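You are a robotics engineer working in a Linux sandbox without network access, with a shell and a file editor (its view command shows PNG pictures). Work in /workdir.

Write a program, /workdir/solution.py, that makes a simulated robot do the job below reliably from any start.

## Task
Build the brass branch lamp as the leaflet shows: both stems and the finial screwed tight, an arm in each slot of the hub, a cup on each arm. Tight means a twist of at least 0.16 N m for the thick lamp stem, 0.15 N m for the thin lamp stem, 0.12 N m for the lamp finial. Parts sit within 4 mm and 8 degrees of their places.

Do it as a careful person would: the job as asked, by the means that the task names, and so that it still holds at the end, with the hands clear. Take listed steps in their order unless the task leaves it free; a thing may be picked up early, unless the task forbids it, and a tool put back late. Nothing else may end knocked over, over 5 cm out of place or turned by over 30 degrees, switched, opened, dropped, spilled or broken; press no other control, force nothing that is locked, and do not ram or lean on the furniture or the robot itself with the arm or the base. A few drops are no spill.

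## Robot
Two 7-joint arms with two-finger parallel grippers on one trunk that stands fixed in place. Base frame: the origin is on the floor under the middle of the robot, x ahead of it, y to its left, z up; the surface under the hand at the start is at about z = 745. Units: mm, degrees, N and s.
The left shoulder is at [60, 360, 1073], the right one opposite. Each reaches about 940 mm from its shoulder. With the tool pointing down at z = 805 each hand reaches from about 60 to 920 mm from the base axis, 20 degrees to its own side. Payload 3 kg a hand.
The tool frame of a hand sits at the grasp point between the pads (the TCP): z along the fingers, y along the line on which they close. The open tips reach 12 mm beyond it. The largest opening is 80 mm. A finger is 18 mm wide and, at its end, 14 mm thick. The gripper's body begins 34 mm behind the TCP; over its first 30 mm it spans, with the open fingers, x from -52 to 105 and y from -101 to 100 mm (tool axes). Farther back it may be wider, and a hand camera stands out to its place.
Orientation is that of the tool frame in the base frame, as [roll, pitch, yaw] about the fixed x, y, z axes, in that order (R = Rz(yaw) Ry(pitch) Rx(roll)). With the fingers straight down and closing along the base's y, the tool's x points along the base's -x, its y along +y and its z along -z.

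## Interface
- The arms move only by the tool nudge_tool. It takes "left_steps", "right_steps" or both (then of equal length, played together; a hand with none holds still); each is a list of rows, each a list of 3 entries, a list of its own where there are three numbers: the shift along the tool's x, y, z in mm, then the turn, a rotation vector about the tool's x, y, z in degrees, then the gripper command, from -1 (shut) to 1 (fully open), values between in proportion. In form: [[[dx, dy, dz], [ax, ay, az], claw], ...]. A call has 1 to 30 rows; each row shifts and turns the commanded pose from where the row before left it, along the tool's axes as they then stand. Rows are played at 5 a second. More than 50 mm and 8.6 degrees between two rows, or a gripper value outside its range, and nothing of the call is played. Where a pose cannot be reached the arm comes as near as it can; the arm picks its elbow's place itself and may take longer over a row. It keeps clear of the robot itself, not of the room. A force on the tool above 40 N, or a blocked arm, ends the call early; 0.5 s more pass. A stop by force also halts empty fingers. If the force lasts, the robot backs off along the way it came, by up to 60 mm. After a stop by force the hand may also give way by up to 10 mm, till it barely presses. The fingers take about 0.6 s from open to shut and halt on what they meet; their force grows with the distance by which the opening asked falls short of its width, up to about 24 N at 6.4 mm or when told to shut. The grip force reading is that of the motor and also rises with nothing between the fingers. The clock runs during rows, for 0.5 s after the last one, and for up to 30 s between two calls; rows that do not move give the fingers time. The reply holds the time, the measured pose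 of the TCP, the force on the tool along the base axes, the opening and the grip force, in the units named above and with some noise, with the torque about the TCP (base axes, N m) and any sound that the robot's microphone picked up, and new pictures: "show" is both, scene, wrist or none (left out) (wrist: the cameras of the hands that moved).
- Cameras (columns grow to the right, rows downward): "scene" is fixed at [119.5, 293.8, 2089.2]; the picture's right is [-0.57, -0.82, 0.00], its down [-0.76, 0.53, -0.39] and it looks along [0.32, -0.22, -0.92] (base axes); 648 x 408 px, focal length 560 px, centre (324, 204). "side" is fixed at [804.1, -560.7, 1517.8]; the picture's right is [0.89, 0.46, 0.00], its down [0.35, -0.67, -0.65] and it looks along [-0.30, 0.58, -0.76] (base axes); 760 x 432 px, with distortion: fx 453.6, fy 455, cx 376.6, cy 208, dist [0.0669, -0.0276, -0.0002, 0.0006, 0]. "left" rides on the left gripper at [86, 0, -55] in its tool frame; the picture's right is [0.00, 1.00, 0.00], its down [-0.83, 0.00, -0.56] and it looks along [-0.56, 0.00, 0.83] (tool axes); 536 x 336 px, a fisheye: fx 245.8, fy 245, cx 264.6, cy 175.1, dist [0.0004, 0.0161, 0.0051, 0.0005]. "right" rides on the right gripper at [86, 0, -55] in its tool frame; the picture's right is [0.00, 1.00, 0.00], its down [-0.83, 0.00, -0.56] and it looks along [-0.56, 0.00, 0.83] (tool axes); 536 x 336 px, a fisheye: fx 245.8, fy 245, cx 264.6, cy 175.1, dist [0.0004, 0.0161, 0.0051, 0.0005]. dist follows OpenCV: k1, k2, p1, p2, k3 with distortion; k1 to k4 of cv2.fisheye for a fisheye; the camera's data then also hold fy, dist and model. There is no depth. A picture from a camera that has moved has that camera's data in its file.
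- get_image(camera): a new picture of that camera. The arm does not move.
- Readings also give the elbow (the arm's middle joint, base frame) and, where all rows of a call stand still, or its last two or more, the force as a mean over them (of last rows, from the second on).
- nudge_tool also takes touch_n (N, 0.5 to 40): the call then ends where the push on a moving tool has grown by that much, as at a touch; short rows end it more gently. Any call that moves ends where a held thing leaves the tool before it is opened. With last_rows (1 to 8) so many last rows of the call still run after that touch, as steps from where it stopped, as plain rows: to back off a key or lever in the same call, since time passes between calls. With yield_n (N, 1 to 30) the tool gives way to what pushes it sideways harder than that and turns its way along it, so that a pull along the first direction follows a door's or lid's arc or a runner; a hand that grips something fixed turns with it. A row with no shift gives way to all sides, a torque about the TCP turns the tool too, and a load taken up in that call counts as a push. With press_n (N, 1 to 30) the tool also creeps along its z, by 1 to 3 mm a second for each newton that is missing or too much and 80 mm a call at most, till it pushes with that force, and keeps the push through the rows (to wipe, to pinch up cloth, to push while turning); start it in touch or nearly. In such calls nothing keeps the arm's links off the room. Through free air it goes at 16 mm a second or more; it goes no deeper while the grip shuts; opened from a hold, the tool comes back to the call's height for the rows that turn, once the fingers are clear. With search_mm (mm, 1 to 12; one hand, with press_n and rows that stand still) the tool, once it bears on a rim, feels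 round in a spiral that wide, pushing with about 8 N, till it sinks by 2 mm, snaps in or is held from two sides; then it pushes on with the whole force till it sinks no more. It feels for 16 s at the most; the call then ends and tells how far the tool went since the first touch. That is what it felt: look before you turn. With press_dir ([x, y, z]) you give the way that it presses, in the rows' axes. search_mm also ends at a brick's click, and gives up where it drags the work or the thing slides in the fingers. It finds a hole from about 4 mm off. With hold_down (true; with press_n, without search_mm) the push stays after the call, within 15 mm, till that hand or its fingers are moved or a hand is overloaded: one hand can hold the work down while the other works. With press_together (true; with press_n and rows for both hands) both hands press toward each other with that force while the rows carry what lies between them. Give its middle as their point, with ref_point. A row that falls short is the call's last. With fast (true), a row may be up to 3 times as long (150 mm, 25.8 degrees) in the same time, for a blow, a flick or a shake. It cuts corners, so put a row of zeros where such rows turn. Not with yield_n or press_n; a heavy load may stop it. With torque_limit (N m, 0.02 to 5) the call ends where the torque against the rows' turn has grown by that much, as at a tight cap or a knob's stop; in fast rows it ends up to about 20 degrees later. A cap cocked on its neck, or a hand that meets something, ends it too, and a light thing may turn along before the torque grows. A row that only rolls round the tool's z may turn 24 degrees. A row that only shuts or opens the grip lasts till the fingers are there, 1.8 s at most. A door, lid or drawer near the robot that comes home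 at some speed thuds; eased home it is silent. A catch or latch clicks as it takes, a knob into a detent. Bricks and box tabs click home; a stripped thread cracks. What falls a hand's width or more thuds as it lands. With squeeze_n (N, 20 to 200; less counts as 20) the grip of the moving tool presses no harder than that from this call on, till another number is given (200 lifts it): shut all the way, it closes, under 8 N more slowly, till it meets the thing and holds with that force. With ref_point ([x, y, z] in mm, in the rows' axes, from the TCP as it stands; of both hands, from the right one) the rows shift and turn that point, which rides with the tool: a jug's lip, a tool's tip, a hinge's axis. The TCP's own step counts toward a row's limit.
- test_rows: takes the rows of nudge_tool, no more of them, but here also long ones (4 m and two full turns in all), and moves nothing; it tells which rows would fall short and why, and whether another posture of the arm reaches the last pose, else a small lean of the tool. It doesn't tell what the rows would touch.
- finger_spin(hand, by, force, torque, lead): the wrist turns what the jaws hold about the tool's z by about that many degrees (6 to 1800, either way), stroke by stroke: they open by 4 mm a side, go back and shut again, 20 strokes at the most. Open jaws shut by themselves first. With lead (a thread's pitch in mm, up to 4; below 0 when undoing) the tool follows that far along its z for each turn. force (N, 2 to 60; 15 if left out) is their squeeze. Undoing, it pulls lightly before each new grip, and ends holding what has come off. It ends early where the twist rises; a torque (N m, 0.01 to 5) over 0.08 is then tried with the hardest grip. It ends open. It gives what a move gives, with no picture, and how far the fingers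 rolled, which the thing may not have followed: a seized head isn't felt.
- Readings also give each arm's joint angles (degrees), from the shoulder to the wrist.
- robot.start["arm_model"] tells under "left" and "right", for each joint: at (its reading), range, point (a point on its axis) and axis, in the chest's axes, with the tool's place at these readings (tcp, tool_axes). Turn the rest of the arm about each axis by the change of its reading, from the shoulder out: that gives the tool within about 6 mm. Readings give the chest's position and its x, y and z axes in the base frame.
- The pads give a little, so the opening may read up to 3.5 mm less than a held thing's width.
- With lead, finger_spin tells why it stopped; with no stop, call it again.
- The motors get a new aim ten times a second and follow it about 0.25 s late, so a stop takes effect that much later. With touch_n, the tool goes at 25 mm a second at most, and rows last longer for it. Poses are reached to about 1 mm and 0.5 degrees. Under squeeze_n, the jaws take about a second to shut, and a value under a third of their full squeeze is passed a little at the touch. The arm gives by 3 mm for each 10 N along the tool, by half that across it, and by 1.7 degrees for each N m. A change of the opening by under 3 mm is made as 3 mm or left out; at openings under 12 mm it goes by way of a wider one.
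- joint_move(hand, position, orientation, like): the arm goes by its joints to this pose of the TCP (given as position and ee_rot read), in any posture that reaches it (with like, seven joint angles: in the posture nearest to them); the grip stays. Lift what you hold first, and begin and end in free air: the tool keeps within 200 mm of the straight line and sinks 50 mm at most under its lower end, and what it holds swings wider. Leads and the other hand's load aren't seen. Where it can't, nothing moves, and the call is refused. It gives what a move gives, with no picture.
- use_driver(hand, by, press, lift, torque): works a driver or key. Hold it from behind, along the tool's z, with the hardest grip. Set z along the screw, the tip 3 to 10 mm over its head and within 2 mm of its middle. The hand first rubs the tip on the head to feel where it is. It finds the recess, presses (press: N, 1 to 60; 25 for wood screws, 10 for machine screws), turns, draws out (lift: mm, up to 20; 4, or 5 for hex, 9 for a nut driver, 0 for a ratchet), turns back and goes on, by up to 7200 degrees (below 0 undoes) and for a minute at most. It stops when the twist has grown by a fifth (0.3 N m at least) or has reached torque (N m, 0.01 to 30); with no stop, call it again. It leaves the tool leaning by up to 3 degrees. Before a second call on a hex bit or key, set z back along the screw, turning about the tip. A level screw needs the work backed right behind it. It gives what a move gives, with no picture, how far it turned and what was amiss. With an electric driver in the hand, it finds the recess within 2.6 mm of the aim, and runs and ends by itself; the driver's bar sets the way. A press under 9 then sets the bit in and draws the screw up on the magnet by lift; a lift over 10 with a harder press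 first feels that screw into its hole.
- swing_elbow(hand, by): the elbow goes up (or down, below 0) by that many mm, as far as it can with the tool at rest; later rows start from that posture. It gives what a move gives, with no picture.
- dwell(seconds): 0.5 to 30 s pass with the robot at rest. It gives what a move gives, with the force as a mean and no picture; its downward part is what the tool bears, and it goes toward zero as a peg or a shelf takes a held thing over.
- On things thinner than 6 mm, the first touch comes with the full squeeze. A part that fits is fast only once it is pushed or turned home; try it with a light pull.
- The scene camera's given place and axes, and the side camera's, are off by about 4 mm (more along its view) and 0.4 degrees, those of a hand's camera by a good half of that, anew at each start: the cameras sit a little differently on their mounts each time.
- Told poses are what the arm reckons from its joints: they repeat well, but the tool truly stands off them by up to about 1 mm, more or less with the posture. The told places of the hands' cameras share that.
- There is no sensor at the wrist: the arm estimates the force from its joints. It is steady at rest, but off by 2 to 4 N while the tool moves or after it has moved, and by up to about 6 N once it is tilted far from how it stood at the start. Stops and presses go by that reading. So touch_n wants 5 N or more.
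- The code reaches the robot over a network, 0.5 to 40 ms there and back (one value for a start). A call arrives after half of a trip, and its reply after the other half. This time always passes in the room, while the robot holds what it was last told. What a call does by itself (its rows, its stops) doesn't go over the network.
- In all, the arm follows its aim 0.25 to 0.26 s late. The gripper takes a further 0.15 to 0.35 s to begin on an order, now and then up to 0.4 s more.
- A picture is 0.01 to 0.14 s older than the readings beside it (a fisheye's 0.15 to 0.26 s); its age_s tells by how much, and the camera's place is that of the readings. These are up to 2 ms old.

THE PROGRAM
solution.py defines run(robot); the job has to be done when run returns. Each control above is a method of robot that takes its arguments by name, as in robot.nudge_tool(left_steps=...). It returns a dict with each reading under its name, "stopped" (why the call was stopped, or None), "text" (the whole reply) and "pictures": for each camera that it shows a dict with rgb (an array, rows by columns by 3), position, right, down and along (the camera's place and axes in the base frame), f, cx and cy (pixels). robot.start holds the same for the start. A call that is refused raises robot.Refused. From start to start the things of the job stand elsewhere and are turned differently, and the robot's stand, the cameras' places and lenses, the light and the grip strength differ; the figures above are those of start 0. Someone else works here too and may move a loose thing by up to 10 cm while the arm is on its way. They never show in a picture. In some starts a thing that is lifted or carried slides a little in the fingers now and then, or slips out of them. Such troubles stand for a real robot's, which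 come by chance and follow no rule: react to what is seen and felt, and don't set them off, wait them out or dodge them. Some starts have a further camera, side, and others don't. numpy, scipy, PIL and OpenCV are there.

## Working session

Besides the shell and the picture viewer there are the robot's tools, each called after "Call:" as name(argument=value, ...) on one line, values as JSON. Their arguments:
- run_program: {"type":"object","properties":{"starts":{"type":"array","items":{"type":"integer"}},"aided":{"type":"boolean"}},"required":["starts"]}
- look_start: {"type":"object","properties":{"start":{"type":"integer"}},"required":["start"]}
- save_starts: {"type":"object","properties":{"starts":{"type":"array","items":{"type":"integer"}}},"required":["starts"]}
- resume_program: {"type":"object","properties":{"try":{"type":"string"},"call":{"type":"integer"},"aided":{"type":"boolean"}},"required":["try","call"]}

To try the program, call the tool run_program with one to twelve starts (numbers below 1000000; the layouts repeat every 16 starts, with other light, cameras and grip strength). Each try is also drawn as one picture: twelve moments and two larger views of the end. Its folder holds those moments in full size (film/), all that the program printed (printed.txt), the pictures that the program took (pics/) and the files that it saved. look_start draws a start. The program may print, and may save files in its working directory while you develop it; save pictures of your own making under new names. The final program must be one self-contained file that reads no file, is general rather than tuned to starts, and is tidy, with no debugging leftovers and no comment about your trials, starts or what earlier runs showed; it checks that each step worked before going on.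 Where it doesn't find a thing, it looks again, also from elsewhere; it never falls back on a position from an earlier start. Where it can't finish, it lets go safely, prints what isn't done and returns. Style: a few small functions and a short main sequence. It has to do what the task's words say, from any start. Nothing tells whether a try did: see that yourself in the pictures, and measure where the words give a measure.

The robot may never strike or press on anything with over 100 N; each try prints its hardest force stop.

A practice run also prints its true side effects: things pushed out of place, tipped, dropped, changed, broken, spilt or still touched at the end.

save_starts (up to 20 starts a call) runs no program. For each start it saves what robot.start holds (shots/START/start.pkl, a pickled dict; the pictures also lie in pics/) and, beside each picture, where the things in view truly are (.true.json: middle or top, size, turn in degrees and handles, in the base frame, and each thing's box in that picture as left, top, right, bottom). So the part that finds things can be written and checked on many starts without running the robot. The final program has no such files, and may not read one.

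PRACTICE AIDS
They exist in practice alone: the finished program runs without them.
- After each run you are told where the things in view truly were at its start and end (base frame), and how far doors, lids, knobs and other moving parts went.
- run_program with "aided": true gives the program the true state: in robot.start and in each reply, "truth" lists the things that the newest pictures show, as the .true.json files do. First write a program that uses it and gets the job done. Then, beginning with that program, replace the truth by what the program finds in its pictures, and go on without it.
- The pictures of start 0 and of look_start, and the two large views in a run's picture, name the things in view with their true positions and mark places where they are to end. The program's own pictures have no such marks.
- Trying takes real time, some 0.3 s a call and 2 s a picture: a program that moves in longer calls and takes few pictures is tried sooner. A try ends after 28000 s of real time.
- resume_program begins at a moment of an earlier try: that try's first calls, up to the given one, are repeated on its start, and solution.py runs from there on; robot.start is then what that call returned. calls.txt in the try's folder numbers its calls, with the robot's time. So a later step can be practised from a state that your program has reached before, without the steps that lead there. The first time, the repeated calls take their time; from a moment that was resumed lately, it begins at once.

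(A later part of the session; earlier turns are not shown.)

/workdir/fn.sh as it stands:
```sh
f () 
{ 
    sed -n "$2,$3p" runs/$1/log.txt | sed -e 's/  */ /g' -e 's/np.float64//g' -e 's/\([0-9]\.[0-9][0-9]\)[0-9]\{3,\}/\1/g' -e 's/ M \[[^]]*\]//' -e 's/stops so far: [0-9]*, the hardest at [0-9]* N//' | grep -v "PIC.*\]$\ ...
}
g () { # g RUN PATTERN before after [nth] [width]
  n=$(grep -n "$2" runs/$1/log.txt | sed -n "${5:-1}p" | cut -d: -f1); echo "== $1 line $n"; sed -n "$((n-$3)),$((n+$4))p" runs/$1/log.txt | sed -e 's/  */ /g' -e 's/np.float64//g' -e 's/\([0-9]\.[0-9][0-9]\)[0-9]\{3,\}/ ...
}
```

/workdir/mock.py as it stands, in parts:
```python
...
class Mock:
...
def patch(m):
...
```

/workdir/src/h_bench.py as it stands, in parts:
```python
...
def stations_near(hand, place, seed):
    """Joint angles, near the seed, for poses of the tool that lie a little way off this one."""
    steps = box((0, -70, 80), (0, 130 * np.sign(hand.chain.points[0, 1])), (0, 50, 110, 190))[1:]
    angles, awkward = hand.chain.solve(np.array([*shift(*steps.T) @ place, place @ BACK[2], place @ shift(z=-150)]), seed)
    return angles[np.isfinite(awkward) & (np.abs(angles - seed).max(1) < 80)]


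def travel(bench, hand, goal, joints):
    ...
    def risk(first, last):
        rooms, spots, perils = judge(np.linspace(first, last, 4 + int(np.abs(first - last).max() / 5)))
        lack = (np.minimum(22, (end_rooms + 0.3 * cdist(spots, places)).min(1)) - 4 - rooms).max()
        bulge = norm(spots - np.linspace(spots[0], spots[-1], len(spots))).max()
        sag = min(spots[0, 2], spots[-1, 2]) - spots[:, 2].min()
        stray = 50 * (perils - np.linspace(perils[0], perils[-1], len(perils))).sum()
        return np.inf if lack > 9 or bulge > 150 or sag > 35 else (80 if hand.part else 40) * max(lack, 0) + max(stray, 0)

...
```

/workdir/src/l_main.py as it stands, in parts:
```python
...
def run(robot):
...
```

```bash
cd /workdir; n=$(grep -n "TROUBLE" v/m2.log | head -1 | cut -d: -f1); sed -n "$((n-18)),$((n+8))p" v/m2.log | sed 's/  */ /g; s/F \[[^]]*\] M \[[^]]*\]//' | grep -v "PIC\|^ arm\|hold arm" | cut -c1-140; cat > t31.py <<'EOF'
import mock,sys,dev,traceback
from mock import *
def stop(bench):
    tb=sys.exc_info()[2]
    while tb.tb_next: tb=tb.tb_next
    v=tb.tb_frame.f_locals; hand=v['hand']
    print('ends',v['ends'],v['end_rooms'],v['places'])
    near=dev.stations_near(hand,hand.pose,hand.joints); r,s,p=v['judge'](near)
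    for q,a,b in zip(near,r,s): print(q.round(),round(a,1),b.round(),v['risk'](hand.joints,q),v['judge'](np.linspace(hand.joints,q,6))[0].round())
    raise SystemExit
dev.on_trouble=stop
m=Mock(12); patch(m); dev.run(m)
EOF
OMP_NUM_THREADS=1 python3 t31.py; sed -n '/^def stations_near/,/^def travel/p' src/h_bench.py
```

```text
 #240 l t690.9 [497.32 161.52 989. ] [180.0, 0.0, 146.31]  w 10.20956419871423 0 q [ -2 -6 26 138 3 47 -12] 
 #241 l t693.1 [601.72 -33.83 950.58] [163.13, -49.09, 70.82]  w 10.20956419871423 0 q [ 41 34 9 93 -59 75 -40] 
 #242 l t697.0 [ 582.25 -206.51 978.99] [8.31, -90.0, -162.44]  w 10.20956419871423 0 q [ 63 55 0 71 -91 89 -54] 
 #243 l t698.3 [ 582.26 -206.51 869. ] [8.31, -90.0, -162.44]  w 10.20956419871423 0 q [ 63 69 0 62 -91 89 -50] 
 travel vias 1 of 44 checked 3 cost 295
 #244 r t704.3 [ 554.16 -140.97 997.38] [-180.0, 20.0, 120.0]  w 80.0 0 q [ 59 5 -30 126 -23 52 103] 
 #245 r t705.2 [ 554.16 -140.97 947.38] [-180.0, 20.0, 120.0]  w 80.0 0 q [ 58 10 -30 128 -22 45 104] 
 #248 r t706.7 [ 560.82 -143.23 933.28] [180.0, 20.0, 116.0]  w 18.2 0 q [ 57 13 -30 127 -20 44 106] 
 #249 r t709.2 [ 567.57 -157.07 891. ] [180.0, 20.0, 116.0]  w 18.2 0 q [ 55 18 -30 128 -18 38 105] 
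 #250 r t710.5 [ 567.57 -157.07 891. ] [180.0, 20.0, 116.0]  w 4.200521470131399 0 q [ 55 18 -30 128 -18 38 105] 
 width 4.200521470131399 nominal 4.2
 #251 l t711.8 [ 582.26 -206.51 869. ] [8.31, -90.0, -162.44]  w 24.20956419871423 0 q [ 63 69 0 62 -91 89 -50] 
 #252 l t712.9 [ 528.27 -232.69 868.99] [8.31, -90.0, -162.44]  w 24.20956419871423 0 q [ 67 69 2 61 -89 94 -50] 
seat arm right [637.8 94.6 870.6] yaw -36.0 tilt 0.0
TROUBLE the left hand finds no clear route
 #255 l t714.4 [ 528.27 -232.69 868.99] [8.31, -90.0, -162.44]  w 24.20956419871423 0 q [ 67 69 2 61 -89 94 -50] 
 #256 r t715.3 [ 567.57 -157.07 891. ] [180.0, 20.0, 116.0]  w 4.200521470131399 0 q [ 55 18 -30 128 -18 38 105] 
 #257 r t717.2 [ 567.57 -157.07 926. ] [180.0, 20.0, 116.0]  w 4.200521470131399 0 q [ 56 14 -31 127 -19 43 105] 
put down [506.6 -71.3 774.3] yaw 0.0 tilt 2.0 0.7130916558397096 -2.78158930803189
 travel vias 3 of 78 checked 263 cost 516
 #258 l t718.3 [ 474.29 -258.87 868.98] [13.32, -90.0, -167.44]  w 24.20956419871423 0 q [ 71 71 4 58 -88 98 -51] 
 #259 l t721.4 [ 458.28 -102.7 868.99] [15.83, -90.0, -169.96]  w 24.20956419871423 0 q [ 66 46 3 104 -87 94 -30] 
 #260 l t723.5 [324.17 168.57 855.7 ] [-147.23, -41.61, 48.14]  w 24.20956419871423 0 q [ 51 12 0 142 -29 72 -47] 
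Setback: the left hand finds no clear route
ends [[ 66.85  69.02   1.87  60.98 -89.15  93.73 -49.92]
 [ -8.   -20.     0.   140.     0.    60.   -49.92]] [14.63 99.  ] [[ 528.27 -232.69  868.99]
 [ 487.18  419.93 1070.7 ]]
[ 67.  62.   2.  66. -89.  94. -52.] 0.3 [ 528. -233.  919.] inf [15. 14. 13.  3.  0.  0.]
[ 67.  55.   2.  70. -89.  94. -55.] -25.6 [ 528. -233.  979.] inf [ 15.  11.   0.   0. -20. -26.]
[ 67.  48.   2.  72. -89.  94. -60.] -49.3 [ 528. -233. 1059.] inf [ 15.   1.  -8. -25. -26. -49.]
[ 61.  49.   2.  98. -92.  90. -33.] -12.5 [ 528. -103.  869.] inf [ 15.   2. -12.  -8.  -8. -13.]
[ 61.  43.   2. 101. -92.  90. -36.] -29.5 [ 528. -103.  919.] inf [ 15.   4.  -7. -17. -27. -30.]
[ 61.  35.   2. 104. -92.  90. -41.] -57.9 [ 528. -103.  979.] inf [ 15.   2. -16. -29. -40. -58.]
[ 61.  27.   2. 105. -91.  90. -48.] -67.9 [ 528. -103. 1059.] inf [ 15. -11. -19. -55. -68. -68.]
[ 72.  64.   2.  70. -85.  98. -45.] 11.0 [ 458. -233.  869.] 279.94272011478984 [15. 13. 26. 35. 25. 11.]
[ 72.  57.   2.  75. -85.  98. -48.] 11.3 [ 458. -233.  919.] 269.8151893675231 [15. 13. 23. 17. 12. 11.]
[ 72.  51.   2.  78. -85.  98. -51.] 9.4 [ 458. -233.  979.] inf [15. 14.  8. -3.  2.  9.]
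[ 72.  43.   2.  80. -86.  99. -57.] -22.6 [ 458. -233. 1059.] inf [ 15.  13.  -9.   4. -11. -23.]
[ 68.  46.   2. 104. -86.  94. -30.] 11.6 [ 458. -103.  869.] inf [15.  3.  5.  6.  7. 12.]
[ 68.  39.   2. 107. -86.  94. -33.] 2.1 [ 458. -103.  919.] inf [15.  8.  5.  4.  0.  2.]
[ 68.  32.   2. 110. -86.  94. -38.] -43.1 [ 458. -103.  979.] inf [ 15.   8.  -2. -19. -40. -43.]
[ 68.  23.   2. 112. -87.  94. -45.] -43.1 [ 458. -103. 1059.] inf [ 15.   4. -18. -43. -42. -43.]
[ 61.  82.   2.  39. -93.  89. -59.] 1.4 [ 608. -233.  869.] inf [15. 16. 16. 12. -2.  1.]
[ 61.  72.   2.  49. -93.  89. -59.] -18.5 [ 608. -233.  919.] inf [ 15.   6.  -1.  -7. -13. -19.]
[ 61.  64.   2.  55. -93.  89. -61.] -23.8 [ 608. -233.  979.] inf [ 15.   0. -13. -28. -25. -24.]
[ 61.  57.   2.  58. -92.  89. -66.] -46.4 [ 608. -233. 1059.] inf [ 15.  -4. -19. -30. -26. -46.]
[ 55.  55.   2.  87. -97.  86. -38.] -23.4 [ 608. -103.  869.] inf [ 15.   1.  -6. -11. -22. -23.]
[ 55.  48.   2.  91. -97.  86. -41.] -42.5 [ 608. -103.  919.] inf [ 15.   4.  -7. -17. -33. -42.]
[ 55.  41.   2.  94. -97.  85. -45.] -50.8 [ 608. -103.  979.] inf [ 15.  -9. -28. -29. -36. -51.]
[ 54.  33.   2.  96. -96.  84. -51.] -77.9 [ 608. -103. 1059.] inf [ 15. -14. -20. -52. -56. -78.]
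[ 72.  71.   2.  58. -86.  98. -51.] 26.1 [ 474. -259.  869.] 0.0 [15. 17. 24. 36. 37. 26.]
[ 80.  78.   2.  46. -83. 104. -56.] -48.7 [ 393. -298.  869.] inf [ 15.  30.  29.   4. -21. -49.]
def stations_near(hand, place, seed):
    """Joint angles, near the seed, for poses of the tool that lie a little way off this one."""
    steps = box((0, -70, 80), (0, 130 * np.sign(hand.chain.points[0, 1])), (0, 50, 110, 190))[1:]
    angles, awkward = hand.chain.solve(np.array([*shift(*steps.T) @ place, place @ BACK[2], place @ shift(z=-150)]), seed)
    return angles[np.isfinite(awkward) & (np.abs(angles - seed).max(1) < 80)]


def travel(bench, hand, goal, joints):
```

Call:
run_program(starts=[168,172,175,177,179,167,171])

```text
start 168: the program ran to its end; ended at 1433 s after 677 calls; force stops 0; side effects: none; picture: runs/044_start168/film.png
truly, at the start (base frame, mm): slotted lamp hub middle [705.0, -218.0, 764.0], turned -171.0 degrees; lamp arm middle [465.0, 149.0, 756.0], turned 46.0 degrees; lamp arm middle [739.0, 364.0, 758.0], turned -91.0 degrees; lamp arm middle [517.0, 7.0, 758.0], turned 171.0 degrees; lamp arm middle [487.0, 117.0, 757.0], turned 44.0 degrees; lamp arm middle [721.0, 227.0, 776.0], turned -90.0 degrees; wick cup middle [554.0, -148.0, 766.0], turned -20.0 degrees; wick cup middle [504.0, -332.0, 766.0], turned 49.0 degrees; wick cup middle [462.0, -162.0, 766.0], turned -106.0 degrees; wick cup middle [471.0, -231.0, 766.0], turned -87.0 degrees; wick cup middle [631.0, -321.0, 766.0], turned -90.0 degrees; top dish middle [539.0, 379.0, 765.0], turned -36.0 degrees; thick lamp stem middle [521.0, -101.0, 798.0], turned -90.0 degrees; thin lamp stem middle [673.0, -346.0, 765.0], turned 0.0 degrees; lamp finial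 middle [580.0, -225.0, 765.0], turned 82.0 degrees; lamp foot middle [641.0, 29.0, 773.0], turned -90.0 degrees
truly, at the end (base frame, mm): slotted lamp hub middle [639.0, 30.0, 856.0], turned -19.0 degrees; lamp arm middle [620.0, -23.0, 870.0], turned -109.0 degrees; lamp arm middle [684.0, -3.0, 870.0], turned -37.0 degrees; lamp arm middle [685.0, 63.0, 870.0], turned 35.0 degrees; lamp arm middle [622.0, 84.0, 870.0], turned 107.0 degrees; lamp arm middle [582.0, 31.0, 870.0], turned 179.0 degrees; wick cup middle [612.0, 117.0, 895.0], turned -130.0 degrees; wick cup middle [712.0, -24.0, 895.0], turned 89.0 degrees; wick cup middle [712.0, 83.0, 895.0], turned -168.0 degrees; wick cup middle [610.0, -56.0, 895.0], turned 4.0 degrees; wick cup middle [548.0, 31.0, 895.0], turned 90.0 degrees; top dish middle [638.0, 30.0, 941.0], turned -115.0 degrees; thick lamp stem middle [639.0, 30.0, 830.0], turned -51.0 degrees; thin lamp stem middle [639.0, 30.0, 914.0], turned -96.0 degrees; lamp finial middle [639.0, 30.0, 977.0], turned 73.0 degrees; teacloth middle [645.0, 533.0, 768.0], its own corners [[612.0, 518.0, 745.0], [681.0, 462.0, 746.0], [725.0, 602.0, 746.0], [555.0, 584.0, 746.0]], 29% lying open
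Setback: the cup has slipped out
The lamp is built.

start 172: the program ran to its end; ended at 819 s after 292 calls; force stops 0; side effects: none; picture: runs/044_start172/film.png
truly, at the start (base frame, mm): slotted lamp hub middle [592.0, -41.0, 764.0], turned 166.0 degrees; lamp arm middle [459.0, 142.0, 758.0], turned -123.0 degrees; lamp arm middle [424.0, 320.0, 757.0], turned -25.0 degrees; lamp arm middle [561.0, 327.0, 776.0], turned -90.0 degrees; lamp arm middle [616.0, 327.0, 776.0], turned -90.0 degrees; lamp arm middle [690.0, 359.0, 767.0], turned -125.0 degrees; wick cup middle [540.0, -160.0, 766.0], turned 67.0 degrees; wick cup middle [417.0, -212.0, 766.0], turned -157.0 degrees; wick cup middle [667.0, -230.0, 766.0], turned 128.0 degrees; wick cup middle [499.0, -233.0, 766.0], turned 134.0 degrees; wick cup middle [630.0, -153.0, 766.0], turned -54.0 degrees; top dish middle [524.0, 452.0, 765.0], turned -154.0 degrees; thick lamp stem middle [475.0, 0.0, 770.0], turned 66.0 degrees; thin lamp stem middle [674.0, -64.0, 765.0], turned 12.0 degrees; lamp finial middle [444.0, -73.0, 765.0], turned 37.0 degrees; lamp foot middle [591.0, 129.0, 773.0], turned -90.0 degrees
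truly, at the end (base frame, mm): slotted lamp hub middle [590.0, 128.0, 856.0], turned -18.0 degrees; lamp arm middle [568.0, -161.0, 758.0], turned 121.0 degrees; lamp arm middle [423.0, 320.0, 757.0], turned -24.0 degrees; lamp arm middle [561.0, 327.0, 776.0], turned -90.0 degrees; lamp arm middle [636.0, 162.0, 870.0], turned 36.0 degrees; lamp arm middle [690.0, 359.0, 767.0], turned -125.0 degrees; wick cup middle [538.0, -159.0, 766.0], turned 67.0 degrees; wick cup middle [417.0, -212.0, 766.0], turned -157.0 degrees; wick cup middle [667.0, -230.0, 766.0], turned 128.0 degrees; wick cup middle [499.0, -233.0, 766.0], turned 134.0 degrees; wick cup middle [630.0, -153.0, 766.0], turned -54.0 degrees; top dish middle [590.0, 128.0, 941.0], turned -94.0 degrees; thick lamp stem middle [590.0, 128.0, 830.0], turned -105.0 degrees; thin lamp stem middle [590.0, 128.0, 914.0], turned 77.0 degrees; lamp finial middle [590.0, 128.0, 977.0], turned 92.0 degrees; lamp foot middle [590.0, 128.0, 773.0], turned -90.0 degrees
Setback: the left hand finds no clear route
Setback: the left hand finds no clear route
Setback: the left hand finds no clear route
Setback: the left hand finds no clear route
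Setback: the left hand finds no clear route
Setback: the left hand finds no clear route
Setback: the left hand finds no clear route
Not done: the left hand is not parked, as the left hand finds no clear route
Not done: arm, arm, arm, arm, cup, cup, cup, cup, cup, the last check of threads and seats

start 175: the program ran to its end; ended at 1698 s after 841 calls; force stops 0; side effects: none; picture: runs/044_start175/film.png
truly, at the start (base frame, mm): slotted lamp hub middle [585.0, -103.0, 764.0], turned 3.0 degrees; lamp arm middle [479.0, 161.0, 758.0], turned 134.0 degrees; lamp arm middle [556.0, 227.0, 776.0], turned -90.0 degrees; lamp arm middle [611.0, 227.0, 776.0], turned -90.0 degrees; lamp arm middle [688.0, 289.0, 758.0], turned 107.0 degrees; lamp arm middle [468.0, 116.0, 756.0], turned -27.0 degrees; wick cup middle [470.0, -339.0, 766.0], turned 165.0 degrees; wick cup middle [696.0, -239.0, 766.0], turned -109.0 degrees; wick cup middle [710.0, -164.0, 766.0], turned -8.0 degrees; wick cup middle [597.0, -183.0, 766.0], turned -97.0 degrees; wick cup middle [687.0, -323.0, 766.0], turned 55.0 degrees; top dish middle [591.0, 359.0, 765.0], turned -90.0 degrees; thick lamp stem middle [518.0, -178.0, 770.0], turned 127.0 degrees; thin lamp stem middle [628.0, -245.0, 765.0], turned 130.0 degrees; lamp finial middle [472.0, -276.0, 765.0], turned 104.0 degrees; lamp foot middle [641.0, 29.0, 773.0], turned -90.0 degrees
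truly, at the end (base frame, mm): slotted lamp hub middle [640.0, 29.0, 856.0], turned -90.0 degrees; lamp arm middle [623.0, -25.0, 870.0], turned -108.0 degrees; lamp arm middle [686.0, -3.0, 870.0], turned -36.0 degrees; lamp arm middle [686.0, 63.0, 870.0], turned 36.0 degrees; lamp arm middle [622.0, 83.0, 870.0], turned 108.0 degrees; lamp arm middle [583.0, 29.0, 870.0], turned -180.0 degrees; wick cup middle [613.0, -57.0, 895.0], turned -89.0 degrees; wick cup middle [714.0, -23.0, 895.0], turned 53.0 degrees; wick cup middle [549.0, 29.0, 895.0], turned -57.0 degrees; wick cup middle [612.0, 115.0, 895.0], turned 54.0 degrees; wick cup middle [713.0, 83.0, 895.0], turned 159.0 degrees; top dish middle [640.0, 29.0, 941.0], turned 154.0 degrees; thick lamp stem middle [640.0, 29.0, 830.0], turned 56.0 degrees; thin lamp stem middle [640.0, 29.0, 914.0], turned -92.0 degrees; lamp finial middle [640.0, 29.0, 977.0], turned 82.0 degrees; teacloth middle [645.0, 533.0, 768.0], its own corners [[612.0, 518.0, 745.0], [681.0, 462.0, 746.0], [725.0, 602.0, 746.0], [555.0, 585.0, 746.0]], 29% lying open
Setback: the thin stem is not where it was
Setback: the arm was not gripped
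Setback: the arm was not handed over
Setback: the arm was not gripped
Setback: the right arm was stopped on its way
The lamp is built.

start 177: the program ran to its end; ended at 1520 s after 723 calls; force stops 0; side effects: none; picture: runs/044_start177/film.png
truly, at the start (base frame, mm): slotted lamp hub middle [765.0, -100.0, 764.0], turned -170.0 degrees; lamp arm middle [544.0, 289.0, 767.0], turned 163.0 degrees; lamp arm middle [548.0, 217.0, 758.0], turned -156.0 degrees; lamp arm middle [520.0, 75.0, 756.0], turned 17.0 degrees; lamp arm middle [716.0, 277.0, 776.0], turned -90.0 degrees; lamp arm middle [790.0, 281.0, 758.0], turned -119.0 degrees; wick cup middle [516.0, -134.0, 766.0], turned -102.0 degrees; wick cup middle [744.0, -269.0, 766.0], turned 166.0 degrees; wick cup middle [536.0, -44.0, 766.0], turned 116.0 degrees; wick cup middle [529.0, -271.0, 766.0], turned -35.0 degrees; wick cup middle [621.0, -284.0, 766.0], turned -29.0 degrees; top dish middle [562.0, 411.0, 765.0], turned 157.0 degrees; thick lamp stem middle [612.0, -179.0, 770.0], turned 131.0 degrees; thin lamp stem middle [675.0, -120.0, 765.0], turned -57.0 degrees; lamp finial middle [603.0, -79.0, 765.0], turned 67.0 degrees; lamp foot middle [691.0, 79.0, 773.0], turned -90.0 degrees
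truly, at the end (base frame, mm): slotted lamp hub middle [648.0, 79.0, 856.0], turned 115.0 degrees; lamp arm middle [621.0, 29.0, 870.0], turned -119.0 degrees; lamp arm middle [687.0, 38.0, 870.0], turned -47.0 degrees; lamp arm middle [699.0, 103.0, 870.0], turned 25.0 degrees; lamp arm middle [641.0, 135.0, 870.0], turned 97.0 degrees; lamp arm middle [592.0, 90.0, 870.0], turned 169.0 degrees; wick cup middle [730.0, 118.0, 895.0], turned -175.0 degrees; wick cup middle [710.0, 13.0, 895.0], turned 151.0 degrees; wick cup middle [637.0, 169.0, 895.0], turned 10.0 degrees; wick cup middle [559.0, 96.0, 895.0], turned -29.0 degrees; wick cup middle [604.0, -1.0, 895.0], turned -101.0 degrees; top dish middle [648.0, 79.0, 941.0], turned 55.0 degrees; thick lamp stem middle [648.0, 79.0, 830.0], turned 56.0 degrees; thin lamp stem middle [648.0, 79.0, 914.0], turned -82.0 degrees; lamp finial middle [648.0, 79.0, 977.0], turned 94.0 degrees; teacloth middle [695.0, 583.0, 768.0], its own corners [[662.0, 568.0, 745.0], [731.0, 512.0, 746.0], [775.0, 652.0, 746.0], [605.0, 635.0, 746.0]], 29% lying open
Setback: the hub is not where it was
Setback: the finial does not go in
The lamp is built.

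start 179: the program ran to its end; ended at 1485 s after 712 calls; force stops 0; side effects: none; picture: runs/044_start179/film.png
truly, at the start (base frame, mm): slotted lamp hub middle [641.0, -61.0, 764.0], turned -90.0 degrees; lamp arm middle [463.0, 205.0, 758.0], turned 155.0 degrees; lamp arm middle [418.0, 435.0, 755.0], turned -91.0 degrees; lamp arm middle [561.0, 277.0, 776.0], turned -90.0 degrees; lamp arm middle [616.0, 277.0, 776.0], turned -90.0 degrees; lamp arm middle [674.0, 413.0, 758.0], turned -87.0 degrees; wick cup middle [429.0, -170.0, 766.0], turned -45.0 degrees; wick cup middle [528.0, -194.0, 766.0], turned -13.0 degrees; wick cup middle [662.0, -170.0, 766.0], turned -21.0 degrees; wick cup middle [414.0, -257.0, 766.0], turned -44.0 degrees; wick cup middle [629.0, -263.0, 766.0], turned 26.0 degrees; top dish middle [480.0, 420.0, 765.0], turned -7.0 degrees; thick lamp stem middle [595.0, -126.0, 770.0], turned -64.0 degrees; thin lamp stem middle [453.0, -47.0, 765.0], turned 157.0 degrees; lamp finial middle [669.0, -110.0, 765.0], turned 6.0 degrees; lamp foot middle [591.0, 79.0, 773.0], turned -90.0 degrees
truly, at the end (base frame, mm): slotted lamp hub middle [591.0, 79.0, 856.0], turned 125.0 degrees; lamp arm middle [638.0, 111.0, 870.0], turned 35.0 degrees; lamp arm middle [637.0, 45.0, 870.0], turned -37.0 degrees; lamp arm middle [575.0, 133.0, 870.0], turned 107.0 degrees; lamp arm middle [535.0, 80.0, 870.0], turned 179.0 degrees; lamp arm middle [573.0, 25.0, 870.0], turned -109.0 degrees; wick cup middle [666.0, 131.0, 895.0], turned -97.0 degrees; wick cup middle [565.0, 166.0, 895.0], turned 88.0 degrees; wick cup middle [561.0, -7.0, 895.0], turned 55.0 degrees; wick cup middle [501.0, 81.0, 895.0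], turned -64.0 degrees; wick cup middle [664.0, 24.0, 895.0], turned 125.0 degrees; top dish middle [591.0, 79.0, 941.0], turned 12.0 degrees; thick lamp stem middle [591.0, 79.0, 830.0], turned -117.0 degrees; thin lamp stem middle [591.0, 79.0, 914.0], turned 83.0 degrees; lamp finial middle [591.0, 79.0, 977.0], turned -171.0 degrees; teacloth middle [595.0, 583.0, 768.0], its own corners [[562.0, 568.0, 745.0], [631.0, 512.0, 746.0], [675.0, 652.0, 746.0], [505.0, 635.0, 746.0]], 29% lying open
Setback: the left arm was stopped on its way
The lamp is built.

start 167: the program ran to its end; ended at 1563 s after 770 calls; force stops 0; side effects: none; picture: runs/044_start167/film.png
truly, at the start (base frame, mm): slotted lamp hub middle [707.0, -79.0, 764.0], turned 45.0 degrees; lamp arm middle [514.0, 225.0, 755.0], turned 36.0 degrees; lamp arm middle [606.0, 277.0, 776.0], turned -90.0 degrees; lamp arm middle [528.0, 177.0, 758.0], turned -99.0 degrees; lamp arm middle [798.0, 431.0, 758.0], turned -140.0 degrees; lamp arm middle [814.0, 264.0, 758.0], turned 117.0 degrees; wick cup middle [535.0, -194.0, 766.0], turned 92.0 degrees; wick cup middle [641.0, -191.0, 766.0], turned -90.0 degrees; wick cup middle [729.0, -166.0, 766.0], turned -25.0 degrees; wick cup middle [564.0, -288.0, 766.0], turned 163.0 degrees; wick cup middle [689.0, -289.0, 766.0], turned -6.0 degrees; top dish middle [578.0, 436.0, 765.0], turned 50.0 degrees; thick lamp stem middle [637.0, -234.0, 770.0], turned 91.0 degrees; thin lamp stem middle [605.0, -42.0, 765.0], turned 45.0 degrees; lamp finial middle [609.0, -101.0, 765.0], turned 141.0 degrees; lamp foot middle [691.0, 79.0, 773.0], turned -90.0 degrees
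truly, at the end (base frame, mm): slotted lamp hub middle [647.0, 82.0, 856.0], turned 115.0 degrees; lamp arm middle [685.0, 40.0, 870.0], turned -47.0 degrees; lamp arm middle [640.0, 138.0, 870.0], turned 97.0 degrees; lamp arm middle [698.0, 105.0, 870.0], turned 25.0 degrees; lamp arm middle [619.0, 32.0, 870.0], turned -119.0 degrees; lamp arm middle [591.0, 92.0, 870.0], turned 169.0 degrees; wick cup middle [636.0, 172.0, 895.0], turned 80.0 degrees; wick cup middle [709.0, 15.0, 895.0], turned -28.0 degrees; wick cup middle [729.0, 120.0, 895.0], turned 152.0 degrees; wick cup middle [602.0, 2.0, 895.0], turned 150.0 degrees; wick cup middle [557.0, 99.0, 895.0], turned -173.0 degrees; top dish middle [647.0, 81.0, 941.0], turned -81.0 degrees; thick lamp stem middle [647.0, 81.0, 830.0], turned -91.0 degrees; thin lamp stem middle [647.0, 81.0, 914.0], turned -73.0 degrees; lamp finial middle [647.0, 81.0, 977.0], turned -150.0 degrees; teacloth middle [695.0, 583.0, 768.0], its own corners [[662.0, 568.0, 745.0], [731.0, 512.0, 746.0], [775.0, 652.0, 746.0], [605.0, 634.0, 746.0]], 29% lying open
Setback: the arm was not gripped
The lamp is built.

start 171: the program ran to its end; ended at 1364 s after 634 calls; force stops 0; side effects: none; picture: runs/044_start171/film.png
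truly, at the start (base frame, mm): slotted lamp hub middle [718.0, -152.0, 764.0], turned -67.0 degrees; lamp arm middle [513.0, 274.0, 756.0], turned 84.0 degrees; lamp arm middle [540.0, 214.0, 767.0], turned -133.0 degrees; lamp arm middle [518.0, 143.0, 756.0], turned -4.0 degrees; lamp arm middle [716.0, 227.0, 776.0], turned -90.0 degrees; lamp arm middle [771.0, 227.0, 776.0], turned -90.0 degrees; wick cup middle [523.0, -169.0, 766.0], turned 80.0 degrees; wick cup middle [654.0, -304.0, 766.0], turned -161.0 degrees; wick cup middle [762.0, -234.0, 766.0], turned -127.0 degrees; wick cup middle [567.0, -323.0, 766.0], turned 65.0 degrees; wick cup middle [752.0, -315.0, 766.0], turned 125.0 degrees; top dish middle [596.0, 366.0, 765.0], turned -111.0 degrees; thick lamp stem middle [571.0, -101.0, 798.0], turned -90.0 degrees; thin lamp stem middle [631.0, -161.0, 800.0], turned -90.0 degrees; lamp finial middle [612.0, -92.0, 765.0], turned 39.0 degrees; lamp foot middle [691.0, 29.0, 773.0], turned -90.0 degrees
truly, at the end (base frame, mm): slotted lamp hub middle [647.0, 30.0, 856.0], turned 121.0 degrees; lamp arm middle [624.0, -22.0, 870.0], turned -113.0 degrees; lamp arm middle [690.0, -7.0, 870.0], turned -41.0 degrees; lamp arm middle [696.0, 59.0, 870.0], turned 31.0 degrees; lamp arm middle [590.0, 35.0, 870.0], turned 175.0 degrees; lamp arm middle [634.0, 85.0, 870.0], turned 103.0 degrees; wick cup middle [627.0, 118.0, 895.0], turned 84.0 degrees; wick cup middle [725.0, 77.0, 895.0], turned -134.0 degrees; wick cup middle [556.0, 38.0, 895.0], turned -168.0 degrees; wick cup middle [611.0, -53.0, 895.0], turned 48.0 degrees; wick cup middle [716.0, -30.0, 895.0], turned -60.0 degrees; top dish middle [646.0, 30.0, 941.0], turned 141.0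 degrees; thick lamp stem middle [647.0, 30.0, 830.0], turned -13.0 degrees; thin lamp stem middle [647.0, 30.0, 914.0], turned -97.0 degrees; lamp finial middle [647.0, 30.0, 977.0], turned 110.0 degrees; teacloth middle [695.0, 533.0, 768.0], its own corners [[662.0, 518.0, 745.0], [731.0, 462.0, 746.0], [775.0, 602.0, 746.0], [605.0, 584.0, 746.0]], 29% lying open
Setback: the finial is not where it was
The lamp is built.
```

```bash
cd /workdir; . ./fn.sh; g 044_start172 TROUBLE 26 22 1 150 | sed 's/ F \[[^]]*\]//' | grep -v "PIC\|hold arm\|^ arm"; echo; g 044_start179 TROUBLE 6 0 1 330; echo; g 044_start175 "TROUBLE the right" 6 0 1 330
```

```text
== 044_start172 line 569
handover left to hold 0 cost 21.2 [ 571. -170. 890.] yaw 120.0 tilt 0.0
 #256 l t743.8 [496.7 293.6 849.3] [-180.0, 0.0, 147.0] w 9.3 19.6 q [-18 9 25 148 -9 24 -18] 
 #257 l t745.2 [496.6 162.9 989.3] [-179.9, 0.0, 147.3] w 9.3 20.0 q [ -1 -6 25 138 4 48 -11] 
 #258 l t747.4 [600.7 -33.9 950.6] [162.5, -49.3, 71.3] w 9.3 20.1 q [ 41 34 9 94 -59 75 -39] 
 #259 l t751.4 [ 581.5 -206.5 980.6] [-69.5, -90.0, -84.5] w 9.3 20.1 q [ 63 55 0 71 -90 89 -54] 
 #260 l t752.7 [ 582. -207.1 870.5] [95.6, -89.8, 110.0] w 9.3 19.7 q [ 63 68 -1 62 -90 88 -50] 
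 #261 r t758.7 [ 554.9 -141.4 998.7] [179.9, 20.1, 119.9] w 80.0 0.1 q [ 56 4 -27 126 -23 52 103] 
 #262 r t759.5 [ 555. -141.3 948.4] [179.9, 20.2, 119.9] w 80.0 0.0 q [ 54 10 -26 128 -23 45 105] 
 #265 r t762.2 [ 558.6 -144.4 935.3] [-178.9, 19.7, 119.3] w 18.6 0.1 q [ 54 12 -26 127 -21 45 104] 
 #266 r t764.8 [ 565.3 -158. 892.8] [-178.9, 19.7, 119.3] w 18.6 0.1 q [ 52 17 -26 128 -20 38 103] 
 #267 r t765.9 [ 565.4 -158. 892.8] [-178.8, 19.7, 119.4] w 4.0 19.8 q [ 52 17 -26 128 -20 38 103] 
 width 4.0 nominal 4.2
 #268 l t767.0 [ 582. -206.4 870.3] [117.2, -89.9, 88.6] w 23.2 0.0 q [ 63 68 -1 62 -90 88 -50] 
 #269 l t768.1 [ 527.9 -232.6 870.5] [113.1, -89.9, 92.6] w 23.2 0.0 q [ 68 69 0 62 -88 93 -50] 
seat arm right [637.7 96.3 870.2] yaw -36.1 tilt 0.0
TROUBLE the left hand finds no clear route
 #272 l t772.0 [ 527.7 -232.8 870.4] [115.4, -89.9, 90.4] w 23.2 0.2 q [ 68 69 0 62 -88 93 -50] 
 #273 l t774.9 [ 474. -258.9 870.3] [121.7, -89.9, 84.1] w 23.2 0.0 q [ 72 70 2 58 -86 98 -51] 
 #274 r t775.9 [ 565.4 -158. 892.6] [-178.9, 19.7, 119.3] w 4.0 19.9 q [ 52 17 -26 128 -20 38 103] 
put down [506.6 -70.8 774.3] yaw 0.0 tilt 2.0 0.89 -2.75
TROUBLE the left hand finds no clear route
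 #275 l t779.1 [ 474.3 -258.8 870.5] [114.1, -89.9, 91.7] w 23.2 0.1 q [ 72 70 2 58 -86 97 -51] 
 #276 r t780.0 [ 565.4 -158. 892.6] [-178.9, 19.7, 119.3] w 4.0 19.6 q [ 52 17 -26 128 -20 38 103] 
put down [506.6 -70.8 774.3] yaw 0.0 tilt 2.0 0.89 -2.75
TROUBLE the left hand finds no clear route
 #277 l t783.4 [ 474.3 -258.8 870.4] [114.1, -89.9, 91.6] w 23.2 0.1 q [ 72 70 2 58 -86 97 -51] 
 #278 r t784.3 [ 565.4 -158. 892.6] [-178.9, 19.7, 119.3] w 4.0 20.3 q [ 52 17 -26 128 -20 38 103] 
put down [506.6 -70.8 774.3] yaw 0.0 tilt 2.0 0.89 -2.75
TROUBLE the left hand finds no clear route
 #279 l t787.7 [ 474.3 -258.8 870.4] [114.1, -89.9, 91.6] w 23.2 0.1 q [ 72 70 2 58 -86 97 -51] 
 #280 r t788.7 [ 565.4 -158. 892.6] [-178.9, 19.7, 119.3] w 4.0 19.9 q [ 52 17 -26 128 -20 38 103] 
put down [506.6 -70.8 774.3] yaw 0.0 tilt 2.0 0.89 -2.75
TROUBLE the left hand finds no clear route
 #281 l t791.9 [ 474.3 -258.8 870.4] [114.5, -89.9, 91.3] w 23.2 0.1 q [ 72 70 2 58 -86 97 -51] 
 #282 r t792.8 [ 565.4 -158. 892.6] [-178.9, 19.7, 119.3] w 4.0 19.9 q [ 52 17 -26 128 -20 38 103] 
put down [506.6 -70.8 774.3] yaw 0.0 tilt 2.0 0.89 -2.75
TROUBLE the left hand finds no clear route
 #283 l t796.3 [ 474.3 -258.8 870.4] [114.1, -89.9, 91.6] w 23.2 0.1 q [ 72 70 2 58 -86 97 -51] 

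== 044_start179 line 836
seat arm right [572.8 24.5 870.2] yaw -109.4 tilt 0.0
 #406 l t1010.2 [ 455.7 -133.8 938. ] [-4.6, -78.6, -149.8] F [ 0.9 -2.4 -0.8] w 22.6 0.1 q [ 63 46 11 100 -96 109 -37] 
 #407 l t1012.5 [ 373. -126.2 895.5] [179.2, -48.0, 0.9] F [ 1.6 -0.3 1. ] w 22.6 0.0 q [ 65 18 -1 127 -80 43 -48] 
 #408 l t1013.7 [422.7 34.7 925.4] [-163.1, -50.9, 20.4] F [ 1.8 -1.9 -1.4] w 22.6 0.0 q [ 56 11 2 133 -60 66 -53] 
 #409 l t1016.2 [365.5 193.7 959.4] [-134.7, -48.1, 32.4] F [ 1.5 -3.7 -1.6] w 22.6 0.1 q [ 51 4 -1 139 -38 91 -57] left hand out of reach, approached as far as the arm can: row 10 (row 10: the arm would meet the other arm; short by 8.0 mm and 2.0 degrees)
TROUBLE the left arm was stopped on its way

== 044_start175 line 1615
 #748 r t1550.4 [ 470.5 -339.5 804.5] [179.8, -0.1, -141.0] F [ 1.1 -2.4 0. ] w 56.4 0.1 q [-24 14 22 152 -20 16 -22] 
 #749 r t1552.7 [ 470.9 -338.7 779.3] [179.8, -0.1, -141.0] F [ 0. -3.1 -1.1] w 56.4 0.0 q [-19 19 17 151 -26 12 -17] 
 short 0.7 low False
 #750 r t1554.4 [ 470.9 -338.7 779.2] [179.8, -0.1, -141.0] F [ 0.1 -3.1 -1. ] w 42.5 33.1 q [-19 19 17 151 -26 12 -17] 
 width 42.5 nominal 42
 #751 r t1555.6 [ 470.7 -339.3 814.9] [179.8, 0.0, -141.0] F [ 0.1 -2.8 -1.6] w 32.6 0.1 q [-25 12 25 153 -17 17 -24] stopped in row 3 (right hand): the held thing left the tool; the comma 
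TROUBLE the right arm was stopped on its way
```

```bash
cd /workdir; . ./fn.sh; s() { sed 's/ F \[[^]]*\]//; s/ q \[[^]]*\]//' | grep -v "PIC"; }; g 044_start175 "TROUBLE the arm" 15 0 1 200 | s | cut -c1-110; g 044_start175 "TROUBLE the arm" 40 0 2 200 | s | grep -v "^ #" | cut -c1-110;  g 044_start175 "TROUBLE the arm" 6 1 2 260 | s | cut -c1-170; g 044_start175 "TROUBLE the arm" 15 0 3 200 | s | cut -c1-110; g 044_start167 "TROUBLE the arm" 15 0 1 200 | s | grep -v "^ #"; g 044_start177 "TROUBLE the finial" 30 0 1 200 | s | cut -c1-110
```

```text
== 044_start175 line 732
 #335 r t889.4 [ 567.1 -48.3 1015.6] [180.0, -0.1, -117.7] w 79.9 0.1 
 #336 r t891.2 [487.7 80.5 976.3] [179.9, 0.0, -117.6] w 79.9 0.1 
 #337 r t893.1 [486.8 81.4 825.5] [179.9, 0.0, -117.6] w 79.9 0.1 
 see support 0.83 moved ((1.52), (4.10))
 arm [468.6 117.1 754.6] yaw -23.3 tilt 90.2
 #339 r t895.4 [487.8 84.4 790.4] [-179.9, 0.2, -113.2] w 19.7 0.1 
 #340 r t897.7 [488.6 85.2 765.8] [180.0, 0.2, -113.2] w 19.7 0.3 
 short 1.9 low True
 #341 r t898.8 [488.8 85.2 765.8] [180.0, 0.2, -113.2] w 15.0 34.2 
 #342 r t900.3 [488.8 85.3 765.8] [180.0, 0.2, -113.2] w 15.0 34.2 
 width 15.0 nominal 6.0
 #343 r t901.2 [489. 85.2 765.8] [180.0, 0.2, -113.2] w 28.6 0.1 
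 #344 r t902.4 [488.8 84.1 824.1] [180.0, 0.2, -113.2] w 28.9 0.0 
TROUBLE the arm was not gripped
== 044_start175 line 839
 lamp left support 0.83 325 moved [0.1 0.6 0. ] to [640.5 30.3]
 slots [((0.05), (-31.4)), ((0.01), (-24.5)), ((0.08), (-13.5)), ((0.66), (-0.6)), ((0.66), (-0.5)), ((0.56), 
 hub [640.5 30.3 845. ] yaw -179.4 tilt 0.0
fetch arm [623.2 -25.1 870.2] yaw -107.4 tilt 0.0 direct [array([50.2, inf, inf, inf, inf]), array([2.8, 2.2, 
pick arm right hold 51 cost 34.7 [479. 162.7 758.3] yaw 134.8 tilt 90.0
 see support 0.84 moved ((0.56), (0.33))
 arm [479.3 163. 758.7] yaw 135.1 tilt 90.1
 short 1.9 low True
 width 4.8 nominal 6.0
 hold arm support 0.95 244 change [ 0.1 0.6 -1.1] [-0.1 -0.1 -0. ]
 arm [479.1 163. 793.5] yaw 134.6 tilt 90.2
handover right to hold 20 cost 27.5 [ 566.2 70. 1070. ] yaw 180.0 tilt 0.0
 hold arm support 0.74 188 change [-0.4 0.5 0.5] [-0.3 -0.3 -0.8]
 arm [ 565.7 70.9 1070.1] yaw -179.9 tilt 0.6
 width 0.0 nominal 9.5
TROUBLE the arm was not handed over
== 044_start175 line 839
 #387 l t974.4 [ 603.9 121.3 1040.3] [-3.0, -78.3, 93.1] w 24.1 0.1 
 #388 l t977.1 [ 604.3 77.6 1049.9] [-3.0, -78.3, 93.1] w 24.1 0.0 
 #389 l t978.2 [ 604.3 77.7 1049.9] [-3.0, -78.3, 93.1] w 0.0 25.6 
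 width 0.0 nominal 9.5
 #390 l t979.3 [ 604.3 77.7 1049.9] [-3.0, -78.3, 93.1] w 13.9 0.1 
 #391 l t980.4 [ 603.7 136.8 1037.6] [-2.9, -78.4, 93.1] w 13.9 0.0 
TROUBLE the arm was not handed over
 #392 l t981.4 [ 603.8 136.6 1037.8] [-3.0, -78.3, 93.1] w 13.9 0.0 
== 044_start175 line 1040
CHECKPOINT call 479 lamp 9 YAWS []
fetch arm [621.6 85.5 870.2] yaw 108.6 tilt 0.0 direct [array([2.9, 2.2, 1.7, 1.5, 1.3]), array([inf, inf, inf
pick arm left hold 43 cost 34.7 [688.2 291. 758.6] yaw 107.0 tilt 90.0
 #480 r t1128.3 [ 488. -419.3 1070.1] [179.9, 0.0, -110.6] w 18.0 0.1 
 #481 l t1130.8 [683.7 297.5 826.5] [-179.5, -4.0, 97.8] w 79.9 0.1 
 see support 0.88 moved ((0.43), (0.11))
 arm [687.8 290.7 758.6] yaw 106.9 tilt 90.0
 #483 l t1133.1 [681.8 299.5 791. ] [-179.3, -4.3, 97.9] w 30.9 0.1 
 #484 l t1134.6 [682.1 299.3 785.3] [-179.2, -4.3, 97.9] w 30.9 0.0 stopped in row 5 (left hand): the force on
 #485 l t1135.6 [681.8 299.5 785.3] [-179.3, -4.3, 97.9] w 30.9 0.0 stopped in row 3 (left hand): the force on
 short 20.4 low True
 #486 l t1136.7 [683.3 295. 845.3] [-179.3, -4.3, 97.9] w 30.9 0.0 
TROUBLE the arm was not gripped
== 044_start167 line 1039
pick arm left hold 19 cost 33.5 [814.3 265.9 758.2] yaw 116.5 tilt 90.0
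 see support 0.88 moved ((0.64), (1.09))
 arm [813.8 265.8 758.6] yaw 117.5 tilt 90.1
 strained 60
 short 7.0 low True
TROUBLE the arm was not gripped
== 044_start177 line 502
 #212 l t534.1 [670.6 -67.6 923.2] [178.8, 2.4, 59.7] w 38.4 0.1 
 #213 l t535.3 [670.9 -67. 923.1] [178.8, 2.4, 59.7] w 23.8 28.9 
 width 23.8 nominal 24.5
 #214 r t536.2 [670.3 -69.9 892.7] [-170.2, 90.0, -110.3] w 31.2 0.1 
 #215 r t537.3 [ 640.2 -120.9 892.3] [13.6, 90.0, 73.4] w 31.2 0.0 
 hold finial support 0.78 109 change [-2. 0.3 1.3] [0.9 0.9 0.4]
 finial [669.8 -69.9 890. ] yaw -120.6 tilt 1.6
seat finial left [648.1 77.3 953. ] yaw 174.0 tilt 0.0
 #218 r t542.4 [ 487.2 -420.6 1070. ] [179.9, 0.1, -26.0] w 31.2 0.0 
 #219 l t544.2 [750.4 60.4 972.7] [178.8, 2.4, 59.7] w 23.8 29.4 
 #220 l t546.7 [ 656.2 135.8 1043.3] [178.9, 0.8, -5.3] w 23.8 28.7 
 lamp left support 0.81 148 moved [0.8 0.3 0. ] to [649. 77.6]
 hold finial support 0.77 69 change [-0. 0.1 0.8] [-0.3 -0.6 0.3]
 finial [ 654.1 135.5 1010.1] yaw 174.4 tilt 0.2
 #222 r t548.9 [ 486.9 -420.8 1070.3] [179.9, 0.1, -25.5] w 79.9 0.1 
 peek right rating 2.3 cost 5.2 eye [ 581.9 -170. 1011.1] tilt 51
 #223 r t551.8 [ 607.1 -76.8 1043.5] [179.9, 51.1, -104.9] w 79.9 0.1 
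 lamp right support 0.82 169 moved [ 1.4 -0.5 -0.8] to [650.3 77.2]
 hold finial support 0.77 86 change [0.4 0.1 0.5] [-0.1 -0.7 0.4]
 finial [ 654.1 135.4 1009.6] yaw 174.0 tilt 0.7
 #225 l t556.7 [650.7 80.9 999.5] [179.1, 0.1, -5.8] w 23.8 29.4 
 #226 l t557.5 [650.7 80.8 999.1] [179.1, 0.1, -5.8] w 23.8 29.2 
 #227 l t561.0 [ 657.8 140.8 1043. ] [179.3, 0.6, -5.8] w 23.8 29.0 
TROUBLE the finial does not go in
```

```bash
cd /workdir && ls && ls src v && wc -l src/* solution.py && cat fn.sh
```

```text
alldiag.sh
allexpo.sh
allmock.sh
armstat.py
build.py
cam.py
dev.py
dev_hand.py
devlog.py
diag.py
ed.py
ends.py
exp.py
expo.py
exposum.py
fl.sh
fn.sh
fuzz.py
fz.sh
holdstat.py
lg.sh
lint.py
log.txt
mem.py
mkresume.py
mock.py
model11.py
mont.py
old
pics
runs
shots
solution.py
src
start0
t1.py
t10.py
t11.py
t12.py
t13.py
t14.py
t15.py
t16.py
t17.py
t18.py
t19.py
t2.py
t20.py
t21.py
t22.py
t23.py
t24.py
t25.py
t26.py
t27.py
t28.py
t29.py
t3.py
t30.py
t31.py
t4.py
t5.py
t6.py
t7.py
t8.py
t9.py
tl.py
tr.py
v
x_drop.py
x_few.py
x_first.py
x_jm.py
x_resume.py
x_seq.py
x_survey.py
x_wrap.py
src:
a_geom.py
b_shapes.py
c_vision.py
d_search.py
e_kin.py
f_body.py
g_hand.py
h_bench.py
i_plan.py
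j_carry.py
k_fit.py
l_main.py

v:
a.png
a1.txt
a2.txt
all_left_0.png
all_left_1.png
all_right_0.png
all_right_1.png
all_scene_0.png
all_scene_1.png
all_side_0.png
all_side_1.png
alldiag.txt
allmock.txt
b.bak
b.png
ba.pkl
c.bak
end_040.png
expo0.pkl
expo1.pkl
expo10.pkl
expo11.pkl
expo12.pkl
expo13.pkl
expo14.pkl
expo15.pkl
expo2.pkl
expo3.pkl
expo4.pkl
expo5.pkl
expo6.pkl
expo7.pkl
expo8.pkl
expo9.pkl
f1.log
f1.txt
f2.log
f2.txt
final_a.py
final_b.py
final_c.py
leaf.png
left0.png
m1.log
m168.png
m2.log
m3.log
m4.log
mock.log
o1.txt
o2.txt
o3.txt
o4.txt
res.pkl
res_a.pkl
res_b.pkl
res_c.pkl
sc.png
side0.png
src_0300
src_0420
src_0530
src_1010
src_b
src_c
src_final_a
src_final_b
src_final_c
t1.log
    87 src/a_geom.py
   131 src/b_shapes.py
   157 src/c_vision.py
   148 src/d_search.py
    69 src/e_kin.py
    65 src/f_body.py
   137 src/g_hand.py
   213 src/h_bench.py
   146 src/i_plan.py
   240 src/j_carry.py
   263 src/k_fit.py
   178 src/l_main.py
  1888 solution.py
  3722 total
f () 
{ 
    sed -n "$2,$3p" runs/$1/log.txt | sed -e 's/  */ /g' -e 's/np.float64//g' -e 's/\([0-9]\.[0-9][0-9]\)[0-9]\{3,\}/\1/g' -e 's/ M \[[^]]*\]//' -e 's/stops so far: [0-9]*, the hardest at [0-9]* N//' | grep -v "PIC.*\]$\|travel vias" | cut -c1-${4:-220}
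}
g () { # g RUN PATTERN before after [nth] [width]
  n=$(grep -n "$2" runs/$1/log.txt | sed -n "${5:-1}p" | cut -d: -f1); echo "== $1 line $n"; sed -n "$((n-$3)),$((n+$4))p" runs/$1/log.txt | sed -e 's/  */ /g' -e 's/np.float64//g' -e 's/\([0-9]\.[0-9][0-9]\)[0-9]\{3,\}/\1/g' -e 's/ M \[[^]]*\]//' -e 's/stops so far: [0-9]*, the hardest at [0-9]* N//' | grep -v "travel vias" | sed 's/\(PIC [0-9]*\).*/\1/' | cut -c1-${6:-170}
}
```

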